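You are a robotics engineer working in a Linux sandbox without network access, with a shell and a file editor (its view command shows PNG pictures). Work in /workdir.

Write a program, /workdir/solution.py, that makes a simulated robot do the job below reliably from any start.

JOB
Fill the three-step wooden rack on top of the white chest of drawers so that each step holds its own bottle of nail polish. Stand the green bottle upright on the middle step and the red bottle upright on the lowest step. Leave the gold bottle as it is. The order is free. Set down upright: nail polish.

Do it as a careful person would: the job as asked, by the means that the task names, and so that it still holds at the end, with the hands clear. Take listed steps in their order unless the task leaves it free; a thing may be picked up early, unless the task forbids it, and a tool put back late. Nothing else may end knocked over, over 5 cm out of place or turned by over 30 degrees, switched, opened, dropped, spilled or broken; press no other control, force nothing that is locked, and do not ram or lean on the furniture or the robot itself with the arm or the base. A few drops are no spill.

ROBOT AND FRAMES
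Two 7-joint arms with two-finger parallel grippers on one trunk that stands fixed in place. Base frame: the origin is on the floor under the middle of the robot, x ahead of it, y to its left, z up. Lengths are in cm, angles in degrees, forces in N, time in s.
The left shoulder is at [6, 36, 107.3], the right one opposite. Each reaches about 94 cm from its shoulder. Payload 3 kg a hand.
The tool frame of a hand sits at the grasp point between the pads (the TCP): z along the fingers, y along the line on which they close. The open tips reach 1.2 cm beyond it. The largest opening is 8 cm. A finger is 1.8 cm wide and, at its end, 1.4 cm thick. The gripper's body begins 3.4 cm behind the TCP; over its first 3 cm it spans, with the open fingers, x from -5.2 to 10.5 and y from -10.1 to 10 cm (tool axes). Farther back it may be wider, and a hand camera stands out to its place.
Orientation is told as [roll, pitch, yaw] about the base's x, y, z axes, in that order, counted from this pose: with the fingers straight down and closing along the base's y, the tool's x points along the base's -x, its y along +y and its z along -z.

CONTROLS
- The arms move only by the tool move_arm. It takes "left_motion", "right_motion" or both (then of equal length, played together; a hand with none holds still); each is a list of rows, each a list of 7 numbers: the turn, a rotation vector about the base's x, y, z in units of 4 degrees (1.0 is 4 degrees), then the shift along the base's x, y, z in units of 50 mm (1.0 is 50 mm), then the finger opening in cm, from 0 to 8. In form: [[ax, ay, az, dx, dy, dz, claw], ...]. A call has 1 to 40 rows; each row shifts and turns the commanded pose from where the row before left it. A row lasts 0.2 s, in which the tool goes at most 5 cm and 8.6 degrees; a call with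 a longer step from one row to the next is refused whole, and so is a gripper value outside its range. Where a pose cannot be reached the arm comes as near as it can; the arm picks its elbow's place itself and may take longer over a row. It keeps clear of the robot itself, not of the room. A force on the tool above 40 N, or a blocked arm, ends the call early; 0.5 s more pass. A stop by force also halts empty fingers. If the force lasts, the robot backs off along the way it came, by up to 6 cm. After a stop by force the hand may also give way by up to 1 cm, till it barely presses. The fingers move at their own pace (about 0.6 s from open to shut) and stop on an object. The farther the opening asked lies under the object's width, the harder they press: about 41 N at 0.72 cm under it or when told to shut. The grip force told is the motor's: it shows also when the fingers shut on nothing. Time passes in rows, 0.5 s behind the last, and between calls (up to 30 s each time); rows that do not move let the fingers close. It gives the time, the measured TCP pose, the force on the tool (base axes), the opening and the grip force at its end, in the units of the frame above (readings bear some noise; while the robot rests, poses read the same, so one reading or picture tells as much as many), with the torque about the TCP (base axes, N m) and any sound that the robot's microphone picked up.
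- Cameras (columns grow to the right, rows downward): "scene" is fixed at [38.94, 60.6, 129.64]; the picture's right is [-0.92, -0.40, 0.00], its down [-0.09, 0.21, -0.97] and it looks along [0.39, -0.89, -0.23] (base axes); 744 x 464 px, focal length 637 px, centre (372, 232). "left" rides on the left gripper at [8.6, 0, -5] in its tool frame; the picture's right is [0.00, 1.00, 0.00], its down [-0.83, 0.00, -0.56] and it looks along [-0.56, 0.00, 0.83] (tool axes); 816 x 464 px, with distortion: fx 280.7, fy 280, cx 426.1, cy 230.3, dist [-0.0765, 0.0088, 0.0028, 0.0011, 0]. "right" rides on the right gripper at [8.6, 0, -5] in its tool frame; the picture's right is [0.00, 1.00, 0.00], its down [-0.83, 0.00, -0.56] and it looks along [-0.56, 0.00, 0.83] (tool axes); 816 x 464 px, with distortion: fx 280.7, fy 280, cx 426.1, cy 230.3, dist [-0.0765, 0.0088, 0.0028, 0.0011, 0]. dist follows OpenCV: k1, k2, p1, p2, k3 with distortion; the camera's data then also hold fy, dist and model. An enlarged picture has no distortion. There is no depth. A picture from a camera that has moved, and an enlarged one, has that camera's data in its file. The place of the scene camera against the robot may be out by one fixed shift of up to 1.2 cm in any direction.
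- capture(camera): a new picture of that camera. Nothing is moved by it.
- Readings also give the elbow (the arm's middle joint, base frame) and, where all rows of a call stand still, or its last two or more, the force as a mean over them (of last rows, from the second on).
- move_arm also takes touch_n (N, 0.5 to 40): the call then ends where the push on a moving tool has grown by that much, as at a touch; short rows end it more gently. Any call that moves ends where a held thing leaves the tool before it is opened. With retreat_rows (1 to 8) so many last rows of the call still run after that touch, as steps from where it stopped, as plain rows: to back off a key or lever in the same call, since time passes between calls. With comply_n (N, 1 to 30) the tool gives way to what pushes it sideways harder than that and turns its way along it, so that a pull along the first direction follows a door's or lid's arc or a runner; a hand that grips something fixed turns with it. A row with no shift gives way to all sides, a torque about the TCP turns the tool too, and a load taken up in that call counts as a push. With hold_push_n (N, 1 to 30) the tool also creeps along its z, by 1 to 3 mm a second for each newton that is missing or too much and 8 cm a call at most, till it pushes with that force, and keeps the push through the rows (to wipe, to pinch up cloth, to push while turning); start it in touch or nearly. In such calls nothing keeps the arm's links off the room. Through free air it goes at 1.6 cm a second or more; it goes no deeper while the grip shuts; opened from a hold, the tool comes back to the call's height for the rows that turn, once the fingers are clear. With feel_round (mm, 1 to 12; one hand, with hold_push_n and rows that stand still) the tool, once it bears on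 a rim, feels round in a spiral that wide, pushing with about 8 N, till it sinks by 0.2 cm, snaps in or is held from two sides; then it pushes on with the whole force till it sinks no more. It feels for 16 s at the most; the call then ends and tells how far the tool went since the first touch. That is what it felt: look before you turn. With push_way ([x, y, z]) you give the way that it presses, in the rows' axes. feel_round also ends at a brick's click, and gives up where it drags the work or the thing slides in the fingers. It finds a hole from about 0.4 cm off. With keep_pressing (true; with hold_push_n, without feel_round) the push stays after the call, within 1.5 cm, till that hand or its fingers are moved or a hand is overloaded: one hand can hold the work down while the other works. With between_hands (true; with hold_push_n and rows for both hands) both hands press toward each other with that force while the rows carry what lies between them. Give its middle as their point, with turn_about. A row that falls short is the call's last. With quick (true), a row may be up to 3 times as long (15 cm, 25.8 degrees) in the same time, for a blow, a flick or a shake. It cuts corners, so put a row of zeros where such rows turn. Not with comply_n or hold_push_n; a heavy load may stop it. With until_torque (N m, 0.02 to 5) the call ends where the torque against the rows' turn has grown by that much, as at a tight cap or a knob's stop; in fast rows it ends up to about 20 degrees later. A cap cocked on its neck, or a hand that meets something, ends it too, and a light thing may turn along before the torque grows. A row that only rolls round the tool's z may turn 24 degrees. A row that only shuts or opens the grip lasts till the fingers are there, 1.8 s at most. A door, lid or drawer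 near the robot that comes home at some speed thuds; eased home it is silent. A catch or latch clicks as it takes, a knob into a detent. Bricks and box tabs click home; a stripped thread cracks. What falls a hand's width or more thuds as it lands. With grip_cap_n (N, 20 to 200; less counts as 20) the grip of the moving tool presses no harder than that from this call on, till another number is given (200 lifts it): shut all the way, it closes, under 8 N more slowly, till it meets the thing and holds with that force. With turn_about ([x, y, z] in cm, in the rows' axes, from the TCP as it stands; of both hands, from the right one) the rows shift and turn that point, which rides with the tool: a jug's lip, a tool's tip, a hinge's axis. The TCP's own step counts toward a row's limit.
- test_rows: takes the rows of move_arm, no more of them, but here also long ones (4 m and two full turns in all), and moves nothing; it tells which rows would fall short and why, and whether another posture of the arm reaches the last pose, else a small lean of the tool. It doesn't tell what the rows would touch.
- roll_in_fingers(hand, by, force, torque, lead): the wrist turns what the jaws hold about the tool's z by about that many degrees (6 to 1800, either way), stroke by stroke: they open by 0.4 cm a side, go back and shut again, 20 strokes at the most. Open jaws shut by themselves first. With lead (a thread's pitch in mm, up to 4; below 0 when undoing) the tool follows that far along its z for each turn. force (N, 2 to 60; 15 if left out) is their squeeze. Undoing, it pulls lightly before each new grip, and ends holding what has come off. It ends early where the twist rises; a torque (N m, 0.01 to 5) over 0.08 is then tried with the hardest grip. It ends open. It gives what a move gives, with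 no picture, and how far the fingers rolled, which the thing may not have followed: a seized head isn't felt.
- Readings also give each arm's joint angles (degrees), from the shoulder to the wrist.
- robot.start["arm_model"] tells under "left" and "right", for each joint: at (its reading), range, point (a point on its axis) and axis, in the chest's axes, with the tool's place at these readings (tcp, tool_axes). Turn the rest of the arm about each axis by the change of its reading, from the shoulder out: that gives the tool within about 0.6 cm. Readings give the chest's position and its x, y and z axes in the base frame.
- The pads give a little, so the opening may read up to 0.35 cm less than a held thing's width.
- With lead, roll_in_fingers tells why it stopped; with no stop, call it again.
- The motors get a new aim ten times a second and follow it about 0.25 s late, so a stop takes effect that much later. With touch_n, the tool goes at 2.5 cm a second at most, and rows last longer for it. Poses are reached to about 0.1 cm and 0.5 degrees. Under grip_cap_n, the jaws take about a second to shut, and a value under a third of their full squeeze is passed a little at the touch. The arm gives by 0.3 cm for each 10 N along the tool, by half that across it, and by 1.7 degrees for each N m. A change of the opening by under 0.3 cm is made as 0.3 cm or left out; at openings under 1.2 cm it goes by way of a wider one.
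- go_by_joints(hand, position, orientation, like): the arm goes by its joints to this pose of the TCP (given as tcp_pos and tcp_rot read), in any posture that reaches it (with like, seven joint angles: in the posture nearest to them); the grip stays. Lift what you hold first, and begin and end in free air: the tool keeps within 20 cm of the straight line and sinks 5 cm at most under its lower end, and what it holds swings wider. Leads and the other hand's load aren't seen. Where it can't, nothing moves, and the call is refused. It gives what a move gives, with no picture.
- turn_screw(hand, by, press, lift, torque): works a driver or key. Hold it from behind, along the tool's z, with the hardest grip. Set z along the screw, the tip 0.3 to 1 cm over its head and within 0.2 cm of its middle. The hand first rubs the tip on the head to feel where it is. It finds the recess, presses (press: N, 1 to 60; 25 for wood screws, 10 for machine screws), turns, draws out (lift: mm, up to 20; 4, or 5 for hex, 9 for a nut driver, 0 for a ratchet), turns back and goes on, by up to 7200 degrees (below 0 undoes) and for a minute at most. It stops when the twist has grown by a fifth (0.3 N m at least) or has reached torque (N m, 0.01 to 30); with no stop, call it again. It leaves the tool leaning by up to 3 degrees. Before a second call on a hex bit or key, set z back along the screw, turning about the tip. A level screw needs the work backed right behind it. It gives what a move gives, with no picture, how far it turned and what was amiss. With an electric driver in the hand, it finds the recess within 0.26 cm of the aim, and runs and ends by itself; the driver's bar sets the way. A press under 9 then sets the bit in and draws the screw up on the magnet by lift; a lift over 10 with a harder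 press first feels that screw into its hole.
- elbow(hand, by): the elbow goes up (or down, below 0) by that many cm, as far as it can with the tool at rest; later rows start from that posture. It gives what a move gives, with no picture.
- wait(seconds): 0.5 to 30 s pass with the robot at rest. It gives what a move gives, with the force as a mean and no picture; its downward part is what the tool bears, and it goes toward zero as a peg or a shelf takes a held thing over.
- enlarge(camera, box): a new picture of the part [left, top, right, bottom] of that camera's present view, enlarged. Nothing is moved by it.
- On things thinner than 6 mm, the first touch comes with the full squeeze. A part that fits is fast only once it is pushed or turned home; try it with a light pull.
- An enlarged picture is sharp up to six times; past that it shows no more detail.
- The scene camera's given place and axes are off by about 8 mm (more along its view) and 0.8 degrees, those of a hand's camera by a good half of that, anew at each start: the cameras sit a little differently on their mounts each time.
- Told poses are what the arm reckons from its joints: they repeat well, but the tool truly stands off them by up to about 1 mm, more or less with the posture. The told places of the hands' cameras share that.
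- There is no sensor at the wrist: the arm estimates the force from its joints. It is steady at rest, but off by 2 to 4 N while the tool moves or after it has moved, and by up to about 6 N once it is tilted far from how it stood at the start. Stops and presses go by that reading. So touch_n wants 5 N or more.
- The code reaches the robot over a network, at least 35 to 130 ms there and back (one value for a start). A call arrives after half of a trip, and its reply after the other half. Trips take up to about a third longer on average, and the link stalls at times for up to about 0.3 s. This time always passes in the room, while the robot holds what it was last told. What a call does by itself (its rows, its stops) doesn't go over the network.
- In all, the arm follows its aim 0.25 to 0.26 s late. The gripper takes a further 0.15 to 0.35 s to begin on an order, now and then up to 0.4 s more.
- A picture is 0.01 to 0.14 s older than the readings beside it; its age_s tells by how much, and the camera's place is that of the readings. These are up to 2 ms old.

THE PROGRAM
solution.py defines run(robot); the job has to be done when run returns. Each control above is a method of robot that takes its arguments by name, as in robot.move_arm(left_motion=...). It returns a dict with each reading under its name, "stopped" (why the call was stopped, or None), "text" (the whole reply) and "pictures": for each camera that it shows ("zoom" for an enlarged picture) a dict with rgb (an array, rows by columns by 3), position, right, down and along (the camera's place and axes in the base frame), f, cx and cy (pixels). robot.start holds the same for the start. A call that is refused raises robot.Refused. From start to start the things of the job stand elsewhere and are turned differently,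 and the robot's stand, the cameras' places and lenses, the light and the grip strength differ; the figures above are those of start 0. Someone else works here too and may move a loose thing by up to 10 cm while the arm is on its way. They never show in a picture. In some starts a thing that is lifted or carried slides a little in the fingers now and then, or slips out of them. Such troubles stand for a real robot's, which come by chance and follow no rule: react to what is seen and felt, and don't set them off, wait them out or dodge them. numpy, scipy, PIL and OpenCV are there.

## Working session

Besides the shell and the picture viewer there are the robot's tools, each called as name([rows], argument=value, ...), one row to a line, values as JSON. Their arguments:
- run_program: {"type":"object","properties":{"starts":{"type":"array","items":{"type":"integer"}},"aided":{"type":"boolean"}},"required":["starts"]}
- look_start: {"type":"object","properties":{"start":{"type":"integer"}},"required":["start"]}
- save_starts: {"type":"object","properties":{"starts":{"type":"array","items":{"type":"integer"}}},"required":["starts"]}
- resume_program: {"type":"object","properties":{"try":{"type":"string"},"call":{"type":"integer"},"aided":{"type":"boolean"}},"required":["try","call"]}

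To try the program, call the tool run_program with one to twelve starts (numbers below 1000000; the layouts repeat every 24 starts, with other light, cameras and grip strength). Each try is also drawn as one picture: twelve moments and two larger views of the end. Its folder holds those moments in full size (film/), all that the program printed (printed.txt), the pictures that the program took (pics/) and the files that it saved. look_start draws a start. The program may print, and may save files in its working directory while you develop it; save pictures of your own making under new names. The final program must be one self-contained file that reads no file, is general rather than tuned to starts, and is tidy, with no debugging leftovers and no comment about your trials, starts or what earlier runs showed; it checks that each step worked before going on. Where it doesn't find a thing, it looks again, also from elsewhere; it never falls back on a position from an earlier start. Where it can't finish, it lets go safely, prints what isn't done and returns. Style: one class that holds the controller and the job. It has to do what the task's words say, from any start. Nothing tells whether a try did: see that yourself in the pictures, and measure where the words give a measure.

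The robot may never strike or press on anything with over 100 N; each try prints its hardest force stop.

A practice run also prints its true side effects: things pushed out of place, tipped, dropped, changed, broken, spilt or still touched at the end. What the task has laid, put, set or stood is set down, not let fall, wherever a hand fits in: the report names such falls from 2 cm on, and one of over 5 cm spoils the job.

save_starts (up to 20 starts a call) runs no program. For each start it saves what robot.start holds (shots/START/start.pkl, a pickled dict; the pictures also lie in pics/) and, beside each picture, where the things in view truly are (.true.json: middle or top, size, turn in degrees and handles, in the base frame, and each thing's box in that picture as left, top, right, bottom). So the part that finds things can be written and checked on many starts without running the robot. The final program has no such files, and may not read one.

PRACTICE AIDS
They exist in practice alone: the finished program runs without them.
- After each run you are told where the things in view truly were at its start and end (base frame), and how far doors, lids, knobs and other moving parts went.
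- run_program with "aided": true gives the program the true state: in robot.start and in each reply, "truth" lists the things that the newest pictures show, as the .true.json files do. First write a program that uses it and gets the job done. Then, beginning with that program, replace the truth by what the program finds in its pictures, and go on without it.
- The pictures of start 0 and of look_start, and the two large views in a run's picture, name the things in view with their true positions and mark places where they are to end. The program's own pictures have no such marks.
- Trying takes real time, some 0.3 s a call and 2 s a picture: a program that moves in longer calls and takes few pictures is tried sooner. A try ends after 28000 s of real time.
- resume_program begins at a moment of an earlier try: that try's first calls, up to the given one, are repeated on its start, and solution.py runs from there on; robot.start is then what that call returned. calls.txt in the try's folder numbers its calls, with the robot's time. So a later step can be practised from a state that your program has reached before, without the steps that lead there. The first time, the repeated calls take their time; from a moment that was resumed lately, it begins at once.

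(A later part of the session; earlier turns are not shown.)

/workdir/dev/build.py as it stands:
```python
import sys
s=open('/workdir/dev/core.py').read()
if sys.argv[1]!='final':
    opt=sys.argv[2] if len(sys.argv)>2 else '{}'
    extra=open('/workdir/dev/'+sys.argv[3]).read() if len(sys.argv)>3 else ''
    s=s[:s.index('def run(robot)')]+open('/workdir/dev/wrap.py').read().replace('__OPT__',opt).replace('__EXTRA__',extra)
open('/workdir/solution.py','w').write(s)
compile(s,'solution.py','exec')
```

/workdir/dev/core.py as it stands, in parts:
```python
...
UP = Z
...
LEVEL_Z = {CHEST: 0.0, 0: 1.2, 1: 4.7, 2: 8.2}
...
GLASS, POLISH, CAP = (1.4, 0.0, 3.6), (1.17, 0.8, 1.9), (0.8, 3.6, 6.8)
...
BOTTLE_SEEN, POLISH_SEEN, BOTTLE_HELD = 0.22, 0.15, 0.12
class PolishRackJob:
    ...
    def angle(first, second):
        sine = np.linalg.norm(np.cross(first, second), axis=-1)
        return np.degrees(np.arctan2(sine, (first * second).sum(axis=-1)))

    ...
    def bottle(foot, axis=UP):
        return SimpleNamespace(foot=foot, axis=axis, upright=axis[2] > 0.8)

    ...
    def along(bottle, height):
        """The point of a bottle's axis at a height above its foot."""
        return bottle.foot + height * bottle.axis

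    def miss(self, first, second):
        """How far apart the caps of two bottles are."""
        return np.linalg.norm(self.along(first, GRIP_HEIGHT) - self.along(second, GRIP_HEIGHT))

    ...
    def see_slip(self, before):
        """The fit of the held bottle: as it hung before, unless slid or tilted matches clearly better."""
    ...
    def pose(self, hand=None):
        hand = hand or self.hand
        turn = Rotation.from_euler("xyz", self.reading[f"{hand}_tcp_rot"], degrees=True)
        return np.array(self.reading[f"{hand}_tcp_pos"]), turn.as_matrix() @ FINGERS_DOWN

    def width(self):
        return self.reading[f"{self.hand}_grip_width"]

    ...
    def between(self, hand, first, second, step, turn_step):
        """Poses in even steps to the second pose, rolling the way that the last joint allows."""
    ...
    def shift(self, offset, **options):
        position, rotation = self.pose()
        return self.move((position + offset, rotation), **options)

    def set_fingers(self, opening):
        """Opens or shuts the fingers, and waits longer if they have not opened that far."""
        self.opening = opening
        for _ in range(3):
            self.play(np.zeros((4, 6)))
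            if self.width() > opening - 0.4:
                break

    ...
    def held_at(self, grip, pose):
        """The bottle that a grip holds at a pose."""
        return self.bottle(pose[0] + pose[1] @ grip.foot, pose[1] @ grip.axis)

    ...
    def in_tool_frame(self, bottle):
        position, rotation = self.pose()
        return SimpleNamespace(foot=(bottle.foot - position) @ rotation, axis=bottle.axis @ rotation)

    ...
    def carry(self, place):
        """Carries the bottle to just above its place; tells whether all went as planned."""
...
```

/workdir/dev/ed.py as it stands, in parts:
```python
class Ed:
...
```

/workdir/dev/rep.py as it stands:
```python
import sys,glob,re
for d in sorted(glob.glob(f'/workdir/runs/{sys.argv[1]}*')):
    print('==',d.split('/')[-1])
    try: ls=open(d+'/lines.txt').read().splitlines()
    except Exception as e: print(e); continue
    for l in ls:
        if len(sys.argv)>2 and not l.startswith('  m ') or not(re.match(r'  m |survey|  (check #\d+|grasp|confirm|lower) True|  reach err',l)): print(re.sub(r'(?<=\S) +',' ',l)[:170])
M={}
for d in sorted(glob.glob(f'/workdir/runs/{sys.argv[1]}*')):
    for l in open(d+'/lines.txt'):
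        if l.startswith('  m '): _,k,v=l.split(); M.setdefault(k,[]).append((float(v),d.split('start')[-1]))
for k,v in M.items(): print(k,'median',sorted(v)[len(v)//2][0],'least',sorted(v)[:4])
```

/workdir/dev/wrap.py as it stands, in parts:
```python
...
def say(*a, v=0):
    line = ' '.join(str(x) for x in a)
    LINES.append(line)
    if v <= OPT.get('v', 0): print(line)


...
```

View /workdir/pics/a.png

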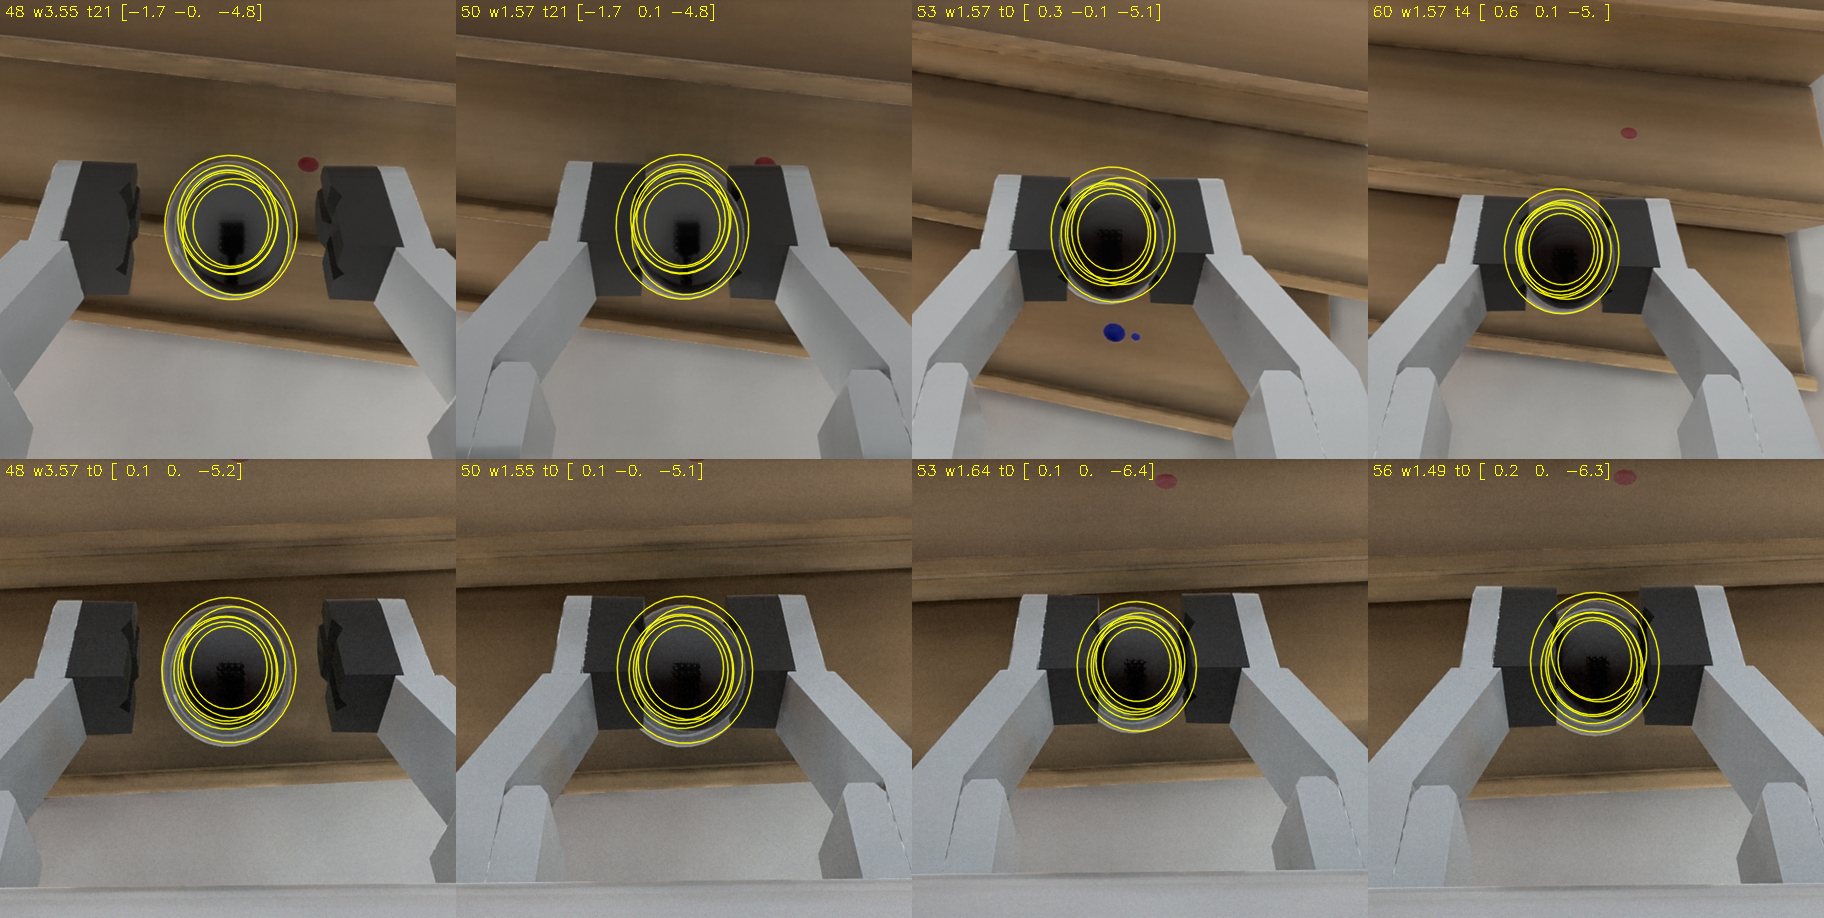

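```bash
cd /workdir/dev; cat > /tmp/e.py <<'EOF'
from ed import Ed
e=Ed()
e('''# Heights: of a carried bottle above its level, and of the TCP above the chest.
CARRY_GAP, TRAVEL_HEIGHT, SURVEY_HEIGHT = 1.3, 20.0, 26.0
''','''# Heights: of a carried bottle above its level, added to that over a lip, and of the TCP above the chest.
CARRY_GAP, LIP_ALLOWANCE = 1.3, 1.1
TRAVEL_HEIGHT, SURVEY_HEIGHT = 20.0, 26.0
''')
e('''            height = LEVEL_Z[max(level, following)]
''','''            height = LEVEL_Z[max(level, following)] + LIP_ALLOWANCE
''')
e('''        corners.append((goal_x, goal_y, LEVEL_Z[last]))
''','''        corners.append((goal_x, goal_y, min(corners[-1][2], LEVEL_Z[last] + LIP_ALLOWANCE)))
''')
e('''            self.held.seen = self.in_tool_frame(fit.bottle)
            self.held.foot, self.held.axis = self.held.seen.foot, self.held.seen.axis
''','''            # A bottle cannot slide upwards, so it is never taken to hang higher than it did.
            rise = self.along(fit.bottle, GLASS[2]) - self.along(self.held_at(self.held, self.pose()), GLASS[2])
            grip = self.in_tool_frame(self.bottle(fit.bottle.foot - max(rise[2], 0) * UP, fit.bottle.axis))
            self.held.foot, self.held.axis = grip.foot, grip.axis
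            self.held.seen = self.in_tool_frame(fit.bottle)
''')
EOF
cat ed.py; PYTHONPATH=. python3 /tmp/e.py; diff core_v3.py core.py; awk 'length>110{print FILENAME": "FNR}' core.py; cat t_plan.py | head -40
```

```text
class Ed:
    def __init__(s,f='core.py'): s.f=f; s.t=open(f).read()
    def __call__(s,a,b):
        assert s.t.count(a)==1,(s.t.count(a),a); s.t=s.t.replace(a,b); open(s.f,'w').write(s.t)
    def between(s,a,b,new):
        i=s.t.index(a); j=s.t.index(b,i); s.t=s.t[:i]+new+s.t[j:]; open(s.f,'w').write(s.t)
54,55c54,56
< # Heights: of a carried bottle above its level, and of the TCP above the chest.
< CARRY_GAP, TRAVEL_HEIGHT, SURVEY_HEIGHT = 1.3, 20.0, 26.0
---
> # Heights: of a carried bottle above its level, added to that over a lip, and of the TCP above the chest.
> CARRY_GAP, LIP_ALLOWANCE = 1.3, 1.1
> TRAVEL_HEIGHT, SURVEY_HEIGHT = 20.0, 26.0
793c794
<             height = LEVEL_Z[max(level, following)]
---
>             height = LEVEL_Z[max(level, following)] + LIP_ALLOWANCE
797c798
<         corners.append((goal_x, goal_y, LEVEL_Z[last]))
---
>         corners.append((goal_x, goal_y, min(corners[-1][2], LEVEL_Z[last] + LIP_ALLOWANCE)))
997a999,1002
>             # A bottle cannot slide upwards, so it is never taken to hang higher than it did.
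>             rise = self.along(fit.bottle, GLASS[2]) - self.along(self.held_at(self.held, self.pose()), GLASS[2])
>             grip = self.in_tool_frame(self.bottle(fit.bottle.foot - max(rise[2], 0) * UP, fit.bottle.axis))
>             self.held.foot, self.held.axis = grip.foot, grip.axis
999d1003
<             self.held.foot, self.held.axis = self.held.seen.foot, self.held.seen.axis
core.py: 1000
import pickle,numpy as np,time,sys
from types import SimpleNamespace as NS
import core
from kin import Arm
np.set_printoptions(precision=1,suppress=True,linewidth=200)
st=pickle.load(open('../shots/0/start.pkl','rb'))
J=core.PolishRackJob(NS(start=st)); J.hand='right'
A={h:Arm(st,h) for h in core.HANDS}
def show(p):
    if p is None: return 'NONE'
    o=f'{p.hand} grip {p.rank} cost {p.cost:.1f} to {J.to_rack(p.place.bottle.foot)} {"" if p.place.bottle.upright else "LAY"}'
    for s in (p.pick,p.place):
        po=J.posture(p.hand,s.pose); a=J.arms[p.hand]
        az=J.angle_about(core.UP,core.X,(po.wrist-a.shoulder)*[1,1,0])
        if '-q' in sys.argv:
            q,e=A[p.hand].ik(*s.pose,np.array([a.sense*az,15,0,105,0,45,po.twist])); o+=f'\n      q {q} e {e:.2f} wristerr {A[p.hand].fk(q)[2][4]-po.wrist}'
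        o+=f' | head {np.degrees(np.arctan2(s.direction[1],s.direction[0])):.0f} tw {po.twist:.0f} bend {po.bend:.0f} str {po.strain:.1f} room {J.room(p.hand,s.pose,p.grip.opening):.2f}'
    return o
if __name__=='__main__':
  for x,y in ((84.4,-15),(84.4,-2),(90,-2),(90,-15),(95.4,-12),(95.2,-5),(96,-2),(96,1)):
    J.rack=np.array([x,y,92,0.]); J.firm_x=-20; J.hand='right'
    J.bottles={'green':J.bottle(J.from_rack((-20,-10,0))),'red':J.bottle(J.from_rack((-20,10,0)))}
    for c in core.GOALS:
        J.colour=c; t=time.time(); p=J.plan(); print(x,y,c,show(p),f'{time.time()-t:.1f}s')
        if p: J.bottles[c]=p.place.bottle; J.hand=p.hand
```

```bash
cd /workdir/dev; cat > /tmp/e.py <<'EOF'
from ed import Ed
e=Ed()
e.between('''        before = self.held_at(self.held.seen, self.pose())
        fit = self.see_slip(before)''','''    def carry(self, place):''','''        believed, before = (self.held_at(grip, self.pose()) for grip in (self.held, self.held.seen))
        fit = self.see_slip(before)
        if fit.match < BOTTLE_HELD:
            return False
        unchanged = self.miss(fit.bottle, before) < 0.4 and self.angle(fit.bottle.axis, before.axis) < 7
        if not unchanged:
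            # A bottle cannot slide upwards, so it is never taken to hang higher than it did.
            rise = (self.along(fit.bottle, GLASS[2]) - self.along(believed, GLASS[2]))[2]
            grip = self.in_tool_frame(self.bottle(fit.bottle.foot - max(rise, 0) * UP, fit.bottle.axis))
            self.held.foot, self.held.axis = grip.foot, grip.axis
            self.held.seen = self.in_tool_frame(fit.bottle)
        return unchanged

''')
EOF
PYTHONPATH=. python3 /tmp/e.py; awk 'length>110{print FILENAME": "FNR}' core.py; python3 t_plan.py | cut -c1-75
cat > x_sag.py <<'EOF'
    def check_grip(s):
        if s.width() < 0.8: return super().check_grip()
        return True
    def grasp(s, grip, bottle):
        s.shift(1.3 * UP, step=1.0)
        s.set_fingers(0.0)
        s.held = SimpleNamespace(foot=grip.foot.copy(), axis=grip.axis.copy(), width=grip.width, opening=grip.opening, seen=None)
        s.held.seen = SimpleNamespace(foot=grip.foot.copy(), axis=grip.axis.copy())
        say('SAG', s.width())
        return True
    def stairs(s, start, goal):
        return super().stairs(start - (1.3 * UP if s.held else 0), goal)
EOF
python3 build.py dev "{'v':-1,'most':8}" x_sag.py
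```

```text
84.4 -15 green right grip 0 cost 2.3 to [ 0.2 -2.   4.7]  | head -5 tw -160
84.4 -15 red right grip 0 cost 2.8 to [-4.8  6.   1.2]  | head 15 tw -164 b
84.4 -2 green right grip 0 cost 2.5 to [ 0.2 -4.   4.7]  | head 10 tw -164 
84.4 -2 red right grip 0 cost 2.9 to [-4.8  4.   1.2]  | head 25 tw -165 be
90 -2 green right grip 1 cost 3.8 to [ 0.2 -7.   4.7]  | head 5 tw -158 ben
90 -2 red right grip 0 cost 3.1 to [-4.8  0.   1.2]  | head 20 tw -162 bend
90 -15 green right grip 0 cost 2.3 to [ 0.2 -2.   4.7]  | head -5 tw -161 b
90 -15 red right grip 0 cost 2.8 to [-4.8  6.   1.2]  | head 10 tw -160 ben
95.4 -12 green right grip 4 cost 6.8 to [ 0.2 -8.   4.7]  | head 0 tw -158 
95.4 -12 red right grip 1 cost 2.8 to [-4.8  2.   1.2]  | head 15 tw -164 b
95.2 -5 green right grip 4 cost 9.6 to [  0.2 -10.    4.7]  | head 5 tw -15
95.2 -5 red right grip 3 cost 4.3 to [-4.8  0.   1.2]  | head 20 tw -163 be
96 -2 green right grip 4 cost 13.7 to [  0.2 -11.    4.7]  | head 10 tw -16
96 -2 red right grip 3 cost 5.5 to [-4.8 -4.   1.2]  | head 20 tw -160 bend
96 1 green right grip 6 cost 18.5 to [  0.2 -12.    4.7]  | head 10 tw -155
96 1 red right grip 4 cost 6.9 to [-4.8 -5.   1.2]  | head 25 tw -163 bend 
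```

run_program(starts=[72,74], aided=true)

```text
start 72: the program ran to its end; ended at 116 s after 85 calls; force stops 0; side effects: none; picture: runs/019_start72/film.png
truly, at the start (base frame, cm): nail polish bottle middle [72.5, -20.0, 94.3], turned -90.0 degrees; polish rack middle step top [92.7, -10.0, 96.7], turned -90.0 degrees; nail polish bottle middle [72.5, 0.0, 94.3], turned -90.0 degrees; polish rack front step top [87.7, -10.0, 93.2], turned -90.0 degrees; polish brush cap middle [72.5, -20.0, 95.8], turned -90.0 degrees; polish brush cap middle [72.5, 0.0, 95.8], turned -90.0 degrees; remover bottle cap middle [75.0, 29.0, 88.8], turned -102.0 degrees
truly, at the end (base frame, cm): nail polish bottle middle [92.8, -17.8, 99.0], turned -90.0 degrees; polish rack middle step top [92.7, -10.0, 96.7], turned -90.0 degrees; nail polish bottle middle [87.8, -8.0, 95.5], turned -105.0 degrees; polish rack front step top [87.7, -10.0, 93.2], turned -90.0 degrees; polish brush cap middle [87.8, -8.0, 97.0], turned -105.0 degrees; polish brush cap middle [92.8, -17.8, 100.5], turned -90.0 degrees; polish brush cap middle [97.7, 0.0, 104.0], turned -90.0 degrees; polish rack middle [92.5, -10.0, 96.4], turned -90.0 degrees; nail polish bottle middle [97.7, 0.0, 102.5], turned -90.0 degrees; top craft chest drawer middle [74.1, -10.0, 79.7], slid to 0.0 (shut 0.0, open 34.3)
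truly, parts that move: top craft chest drawer slides from 0 (shut) to 343 (open) mm: 0 at the start, 0 to 0 on the way, 0 at the end; second craft chest drawer slides from 0 (shut) to 343 (open) mm: 0 at the start, 0 to 0 on the way, 0 at the end; mixer cup slides from 0 (shut) to 3 (open) mm: -0 at the start, -0 to -0 on the way, -0 at the end
The green bottle stands on the middle step.
The red bottle stands on the lowest step.

start 74: the program ran to its end; ended at 119 s after 85 calls; force stops 0; side effects: none; picture: runs/019_start74/film.png
truly, at the start (base frame, cm): nail polish bottle middle [65.4, -20.0, 94.3], turned -90.0 degrees; polish rack middle step top [85.6, -10.0, 96.7], turned -90.0 degrees; nail polish bottle middle [65.4, 0.0, 94.3], turned -90.0 degrees; polish rack front step top [80.6, -10.0, 93.2], turned -90.0 degrees; polish brush cap middle [65.4, 0.0, 95.8], turned -90.0 degrees; polish brush cap middle [65.4, -20.0, 95.8], turned -90.0 degrees
truly, at the end (base frame, cm): nail polish bottle middle [85.7, -12.8, 99.0], turned -94.0 degrees; polish rack middle step top [85.6, -10.0, 96.7], turned -90.0 degrees; nail polish bottle middle [80.7, -5.2, 95.5], turned -105.0 degrees; polish rack front step top [80.6, -10.0, 93.2], turned -90.0 degrees; polish brush cap middle [80.7, -5.2, 97.0], turned -105.0 degrees; polish brush cap middle [85.7, -12.8, 100.5], turned -94.0 degrees; polish brush cap middle [90.6, 0.0, 104.0], turned -90.0 degrees; polish rack middle [85.4, -10.0, 96.4], turned -90.0 degrees; nail polish bottle middle [90.6, 0.0, 102.5], turned -90.0 degrees; top craft chest drawer middle [74.1, -10.0, 79.7], slid to 0.0 (shut 0.0, open 34.3)
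truly, parts that move: top craft chest drawer slides from 0 (shut) to 343 (open) mm: 0 at the start, 0 to 0 on the way, 0 at the end; second craft chest drawer slides from 0 (shut) to 343 (open) mm: 0 at the start, 0 to 0 on the way, 0 at the end; mixer cup slides from 0 (shut) to 3 (open) mm: -0 at the start, -0 to -0 on the way, -0 at the end
The green bottle stands on the middle step.
The red bottle stands on the lowest step.
```

```bash
cd /workdir/dev; python3 rep.py 019 all | grep -vE "median|unplain|^survey|reach err|confirm True" | cut -c1-110
```

```text
== 019_start72
cal right True [0.05 0.14 0.06 0.12]
plan green right rank 1 from [-20.1 -10.1 0. ] to [ 0.2 -8. 4.7] cost 3.7
SAG 1.51
STOP move_arm stopped in row 2 (right hand): the held thing left the tool; the comma
  MOVE failed #22 [-0.01 0.04 -0.04] stopped in row 2 (right hand): the held thing left the tool; the commande
  tri green 6 6 [-10.1 -8. 0. ] [0. 0. 1.] err [0.01 0.17 0.11] tilt 0/0
  tri red 6 7 [-20.2 10. 0. ] [0. 0. 1.] err [-0.06 0.21 0.11] tilt 0/0
plan green right rank 1 from [-10.1 -8. 0. ] to [ 0.2 -8. 4.7] cost 3.0
SAG 1.51
  lower True gap 1.33 [ 0.17 -7.94 6.04] [14.0, 52.7, -2.6, 57.7, -11.3, 32.5, -159.5]
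plan red right rank 0 from [-20.2 9.9 0. ] to [-4.8 2. 1.2] cost 2.5
SAG 1.58
  lower True gap 1.28 [-4.84 2.02 2.48] [23.8, 52.9, -6.0, 58.6, -8.9, 40.6, -153.3]
calls 85 time 114 cpu 27 elbow 36
== 019_start74
cal right True [ 0.04 0.04 -0.1 -0.14]
plan green right rank 0 from [-20.1 -10.1 0. ] to [ 0.2 -3. 4.7] cost 2.3
SAG 1.53
STOP move_arm stopped in row 2 (right hand): the held thing left the tool; the comma
  MOVE failed #23 [-0.06 -0.02 0.12] stopped in row 2 (right hand): the held thing left the tool; the commande
  tri green 6 6 [-10.4 -3. 0. ] [0. 0. 1.] err [ 0.01 -0.01 -0.05] tilt 0/0
  tri red 6 7 [-20.2 10. 0. ] [0. 0. 1.] err [-0.05 0.14 -0.05] tilt 0/0
plan green right rank 0 from [-10.4 -3. 0. ] to [ 0.2 -3. 4.7] cost 1.2
SAG 1.56
  lower True gap 1.33 [ 0.2 -2.98 6.04] [22.2, 41.3, -7.0, 74.1, -7.6, 36.1, -156.6]
plan red right rank 0 from [-20.2 10. 0. ] to [-4.8 5. 1.2] cost 2.9
SAG 1.59
  lower True gap 1.32 [-4.86 5.01 2.53] [28.9, 39.4, -6.9, 82.0, -14.3, 32.1, -145.4]
calls 85 time 117 cpu 31 elbow 38
```

```bash
cd /workdir/dev; python3 build.py dev "{'v':-1,'most':12}"
```

```text
(no output)
```

run_program(starts=[54,104,100], aided=true)

```text
start 54: the program ran to its end; ended at 175 s after 138 calls; force stops 0; side effects: none; picture: runs/020_start54/film.png
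truly, at the start (base frame, cm): nail polish bottle middle [64.6, -25.0, 94.3], turned -90.0 degrees; polish rack middle step top [84.8, -15.0, 96.7], turned -90.0 degrees; nail polish bottle middle [64.6, -5.0, 94.3], turned -90.0 degrees; polish rack front step top [79.8, -15.0, 93.2], turned -90.0 degrees; polish brush cap middle [64.6, -25.0, 95.8], turned -90.0 degrees; polish brush cap middle [64.6, -5.0, 95.8], turned -90.0 degrees
truly, at the end (base frame, cm): nail polish bottle middle [84.9, -16.8, 99.0], turned -86.0 degrees; polish rack middle step top [84.8, -15.0, 96.7], turned -90.0 degrees; nail polish bottle middle [80.0, -8.9, 95.5], turned -95.0 degrees; polish rack front step top [79.8, -15.0, 93.2], turned -90.0 degrees; polish brush cap middle [80.0, -8.9, 97.0], turned -95.0 degrees; polish brush cap middle [84.9, -16.8, 100.5], turned -86.0 degrees; polish brush cap middle [89.8, -5.0, 104.0], turned -90.0 degrees; polish rack middle [84.6, -15.0, 96.4], turned -90.0 degrees; nail polish bottle middle [89.8, -5.0, 102.5], turned -90.0 degrees; top craft chest drawer middle [74.1, -15.0, 79.7], slid to 0.0 (shut 0.0, open 34.3)
truly, parts that move: top craft chest drawer slides from 0 (shut) to 343 (open) mm: 0 at the start, 0 to 0 on the way, 0 at the end; second craft chest drawer slides from 0 (shut) to 343 (open) mm: 0 at the start, 0 to 0 on the way, 0 at the end
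The green bottle stands on the middle step.
The red bottle stands on the lowest step.

start 104: the program ran to its end; ended at 139 s after 114 calls; force stops 0; side effects: none; picture: runs/020_start104/film.png
truly, at the start (base frame, cm): nail polish bottle middle [75.2, -15.0, 94.3], turned -90.0 degrees; polish rack middle step top [95.4, -5.0, 96.7], turned -90.0 degrees; nail polish bottle middle [75.2, 5.0, 94.3], turned -90.0 degrees; polish rack front step top [90.4, -5.0, 93.2], turned -90.0 degrees; polish brush cap middle [75.2, 5.0, 95.8], turned -90.0 degrees; polish brush cap middle [75.2, -15.0, 95.8], turned -90.0 degrees; remover bottle cap middle [75.0, 34.0, 88.8], turned -102.0 degrees; polish brush cap middle [100.4, 5.0, 104.0], turned -90.0 degrees
truly, at the end (base frame, cm): nail polish bottle middle [95.5, -15.0, 99.0], turned -85.0 degrees; polish rack middle step top [95.4, -5.0, 96.7], turned -90.0 degrees; nail polish bottle middle [90.5, -6.0, 95.5], turned -105.0 degrees; polish rack front step top [90.4, -5.0, 93.2], turned -90.0 degrees; polish brush cap middle [90.5, -6.0, 97.0], turned -105.0 degrees; polish brush cap middle [95.5, -15.0, 100.5], turned -85.0 degrees; polish brush cap middle [100.4, 5.0, 104.0], turned -90.0 degrees; polish rack middle [95.2, -5.0, 96.4], turned -90.0 degrees; nail polish bottle middle [100.4, 5.0, 102.5], turned -90.0 degrees; top craft chest drawer middle [74.1, -5.0, 79.7], slid to 0.0 (shut 0.0, open 34.3)
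truly, parts that move: top craft chest drawer slides from 0 (shut) to 343 (open) mm: 0 at the start, 0 to 0 on the way, 0 at the end; second craft chest drawer slides from 0 (shut) to 343 (open) mm: 0 at the start, 0 to 0 on the way, 0 at the end; mixer cup slides from 0 (shut) to 3 (open) mm: -0 at the start, -0 to -0 on the way, -0 at the end
The green bottle stands on the middle step.
The red bottle stands on the lowest step.

start 100: the program ran to its end; ended at 115 s after 93 calls; force stops 0; side effects: none; picture: runs/020_start100/film.png
truly, at the start (base frame, cm): nail polish bottle middle [64.4, -20.0, 94.3], turned -90.0 degrees; polish rack middle step top [84.6, -10.0, 96.7], turned -90.0 degrees; nail polish bottle middle [64.4, 0.0, 94.3], turned -90.0 degrees; polish rack front step top [79.6, -10.0, 93.2], turned -90.0 degrees; polish brush cap middle [64.4, -20.0, 95.8], turned -90.0 degrees; polish brush cap middle [64.4, 0.0, 95.8], turned -90.0 degrees; remover bottle cap middle [75.0, 29.0, 88.8], turned -102.0 degrees; polish brush cap middle [89.6, 0.0, 104.0], turned -90.0 degrees
truly, at the end (base frame, cm): nail polish bottle middle [84.9, -13.0, 99.0], turned -90.0 degrees; polish rack middle step top [84.6, -10.0, 96.7], turned -90.0 degrees; nail polish bottle middle [79.8, -5.9, 95.5], turned -103.0 degrees; polish rack front step top [79.6, -10.0, 93.2], turned -90.0 degrees; polish brush cap middle [79.8, -5.9, 97.0], turned -103.0 degrees; polish brush cap middle [84.9, -13.0, 100.5], turned -90.0 degrees; polish brush cap middle [89.6, 0.0, 104.0], turned -90.0 degrees; polish rack middle [84.4, -10.0, 96.4], turned -90.0 degrees; nail polish bottle middle [89.6, 0.0, 102.5], turned -90.0 degrees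; top craft chest drawer middle [74.1, -10.0, 79.7], slid to 0.0 (shut 0.0, open 34.3)
truly, parts that move: top craft chest drawer slides from 0 (shut) to 343 (open) mm: 0 at the start, 0 to 0 on the way, 0 at the end; second craft chest drawer slides from 0 (shut) to 343 (open) mm: 0 at the start, 0 to 0 on the way, 0 at the end
The green bottle stands on the middle step.
The red bottle stands on the lowest step.
```

```bash
cd /workdir/dev; python3 rep.py 020 | grep -vE "median|unplain" | cut -c1-120
```

```text
== 020_start100
cal right True [ 0.02 0.08 -0.01 -0.31]
plan green right rank 0 from [-20. -10.2 0. ] to [ 0.2 -3. 4.7] cost 2.4
plan red right rank 0 from [-20.2 9.9 0. ] to [-4.8 4. 1.2] cost 2.9
  check #54 False w 1.63 [-20.5 9.7 -0. ] d [-0.2 -0.04 -1.3 ] err [-0.27 -0.1 -0.09] tilt 0/1
  nearest [-20.5 9.7 0. ]
plan red right rank 0 from [-20.2 9.9 0. ] to [-4.8 4. 1.2] cost 2.8
calls 93 time 111 cpu 30 elbow 36
== 020_start104
cal right True [0.1 0.08 0.01 0.14]
plan green right rank 4 from [-20.1 -10.1 0. ] to [ 0.2 -10. 4.7] cost 9.9
  check #20 False w 1.55 [-20. -9.9 0.1] d [ 0.08 -0.01 -1.19] err [0.03 0.08 0.04] tilt 0/2
  nearest [-20. -9.9 0. ]
plan green right rank 4 from [-20.2 -10.1 0. ] to [ 0.2 -10. 4.7] cost 10.1
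  check #41 False w 1.6 [-19.9 -10. 0.1] d [ 0.24 0.01 -1.17] err [0.02 0.04 0.04] tilt 0/2
  nearest [-19.9 -10. 0. ]
plan green right rank 4 from [-20. -10.1 0. ] to [ 0.2 -10. 4.7] cost 10.3
plan red right rank 3 from [-20.2 10. 0. ] to [-4.8 -1. 1.2] cost 4.4
calls 114 time 137 cpu 27 elbow 36
== 020_start54
cal right True [ 0.12 0.19 0.02 -0.18]
plan green right rank 0 from [-20. -10.1 0. ] to [ 0.2 -2. 4.7] cost 2.3
plan red right rank 0 from [-20.3 9.9 0. ] to [-4.8 6. 1.2] cost 2.8
  check #56 False w 1.5 [-16.1 7.6 0.6] d [-0.89 -0.13 -0.76] err [-0.06 -0.07 0.53] tilt 1/6
  nearest [-16.1 7.6 0. ]
plan red right rank 0 from [-15.9 7.9 0. ] to [-4.8 6. 1.2] cost 2.6
  check #78 False w 1.65 [-16.2 7.7 -0. ] d [-0.23 0.02 -1.32] err [-0.1 0.03 -0.04] tilt 0/0
  nearest [-16.2 7.7 0. ]
plan red right rank 0 from [-16.1 7.8 0. ] to [-4.8 6. 1.2] cost 2.6
  check #101 False w 1.5 [-14.3 6.7 -0.4] d [-1.04 -0.09 -1.65] err [-0.51 0.02 -0.3 ] tilt 0/1
  nearest [-14.3 6.7 0. ]
plan red right rank 0 from [-13.7 6.9 0. ] to [-4.8 6. 1.2] cost 2.4
calls 138 time 172 cpu 46 elbow 38
```

```bash
cd /workdir/dev; cat > /tmp/e.py <<'EOF'
from ed import Ed
e=Ed()
e('''        if self.width() < 0.8:
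            self.held = None
            return False
''','''        if self.width() < 0.8:
            print(f"The {self.colour} bottle has slipped out of the fingers.")
            self.held = None
            return False
''')
e('''        if not unchanged:
            # A bottle''','''        if not unchanged:
            print(f"The {self.colour} bottle has slid in the fingers.")
            # A bottle''')
EOF
PYTHONPATH=. python3 /tmp/e.py; cp core.py core_v4.py; python3 build.py final; cmp core.py ../solution.py; grep -nE "truth|open\(|pickle|import " ../solution.py; python3 -m pyflakes ../solution.py 2>&1 | head
```

```text
8:from collections import Counter
9:from itertools import product
10:from types import SimpleNamespace
12:import cv2
13:import numpy as np
14:from scipy.optimize import least_squares
15:from scipy.spatial import cKDTree
16:from scipy.spatial.transform import Rotation
python3.13: No module named pyflakes
```

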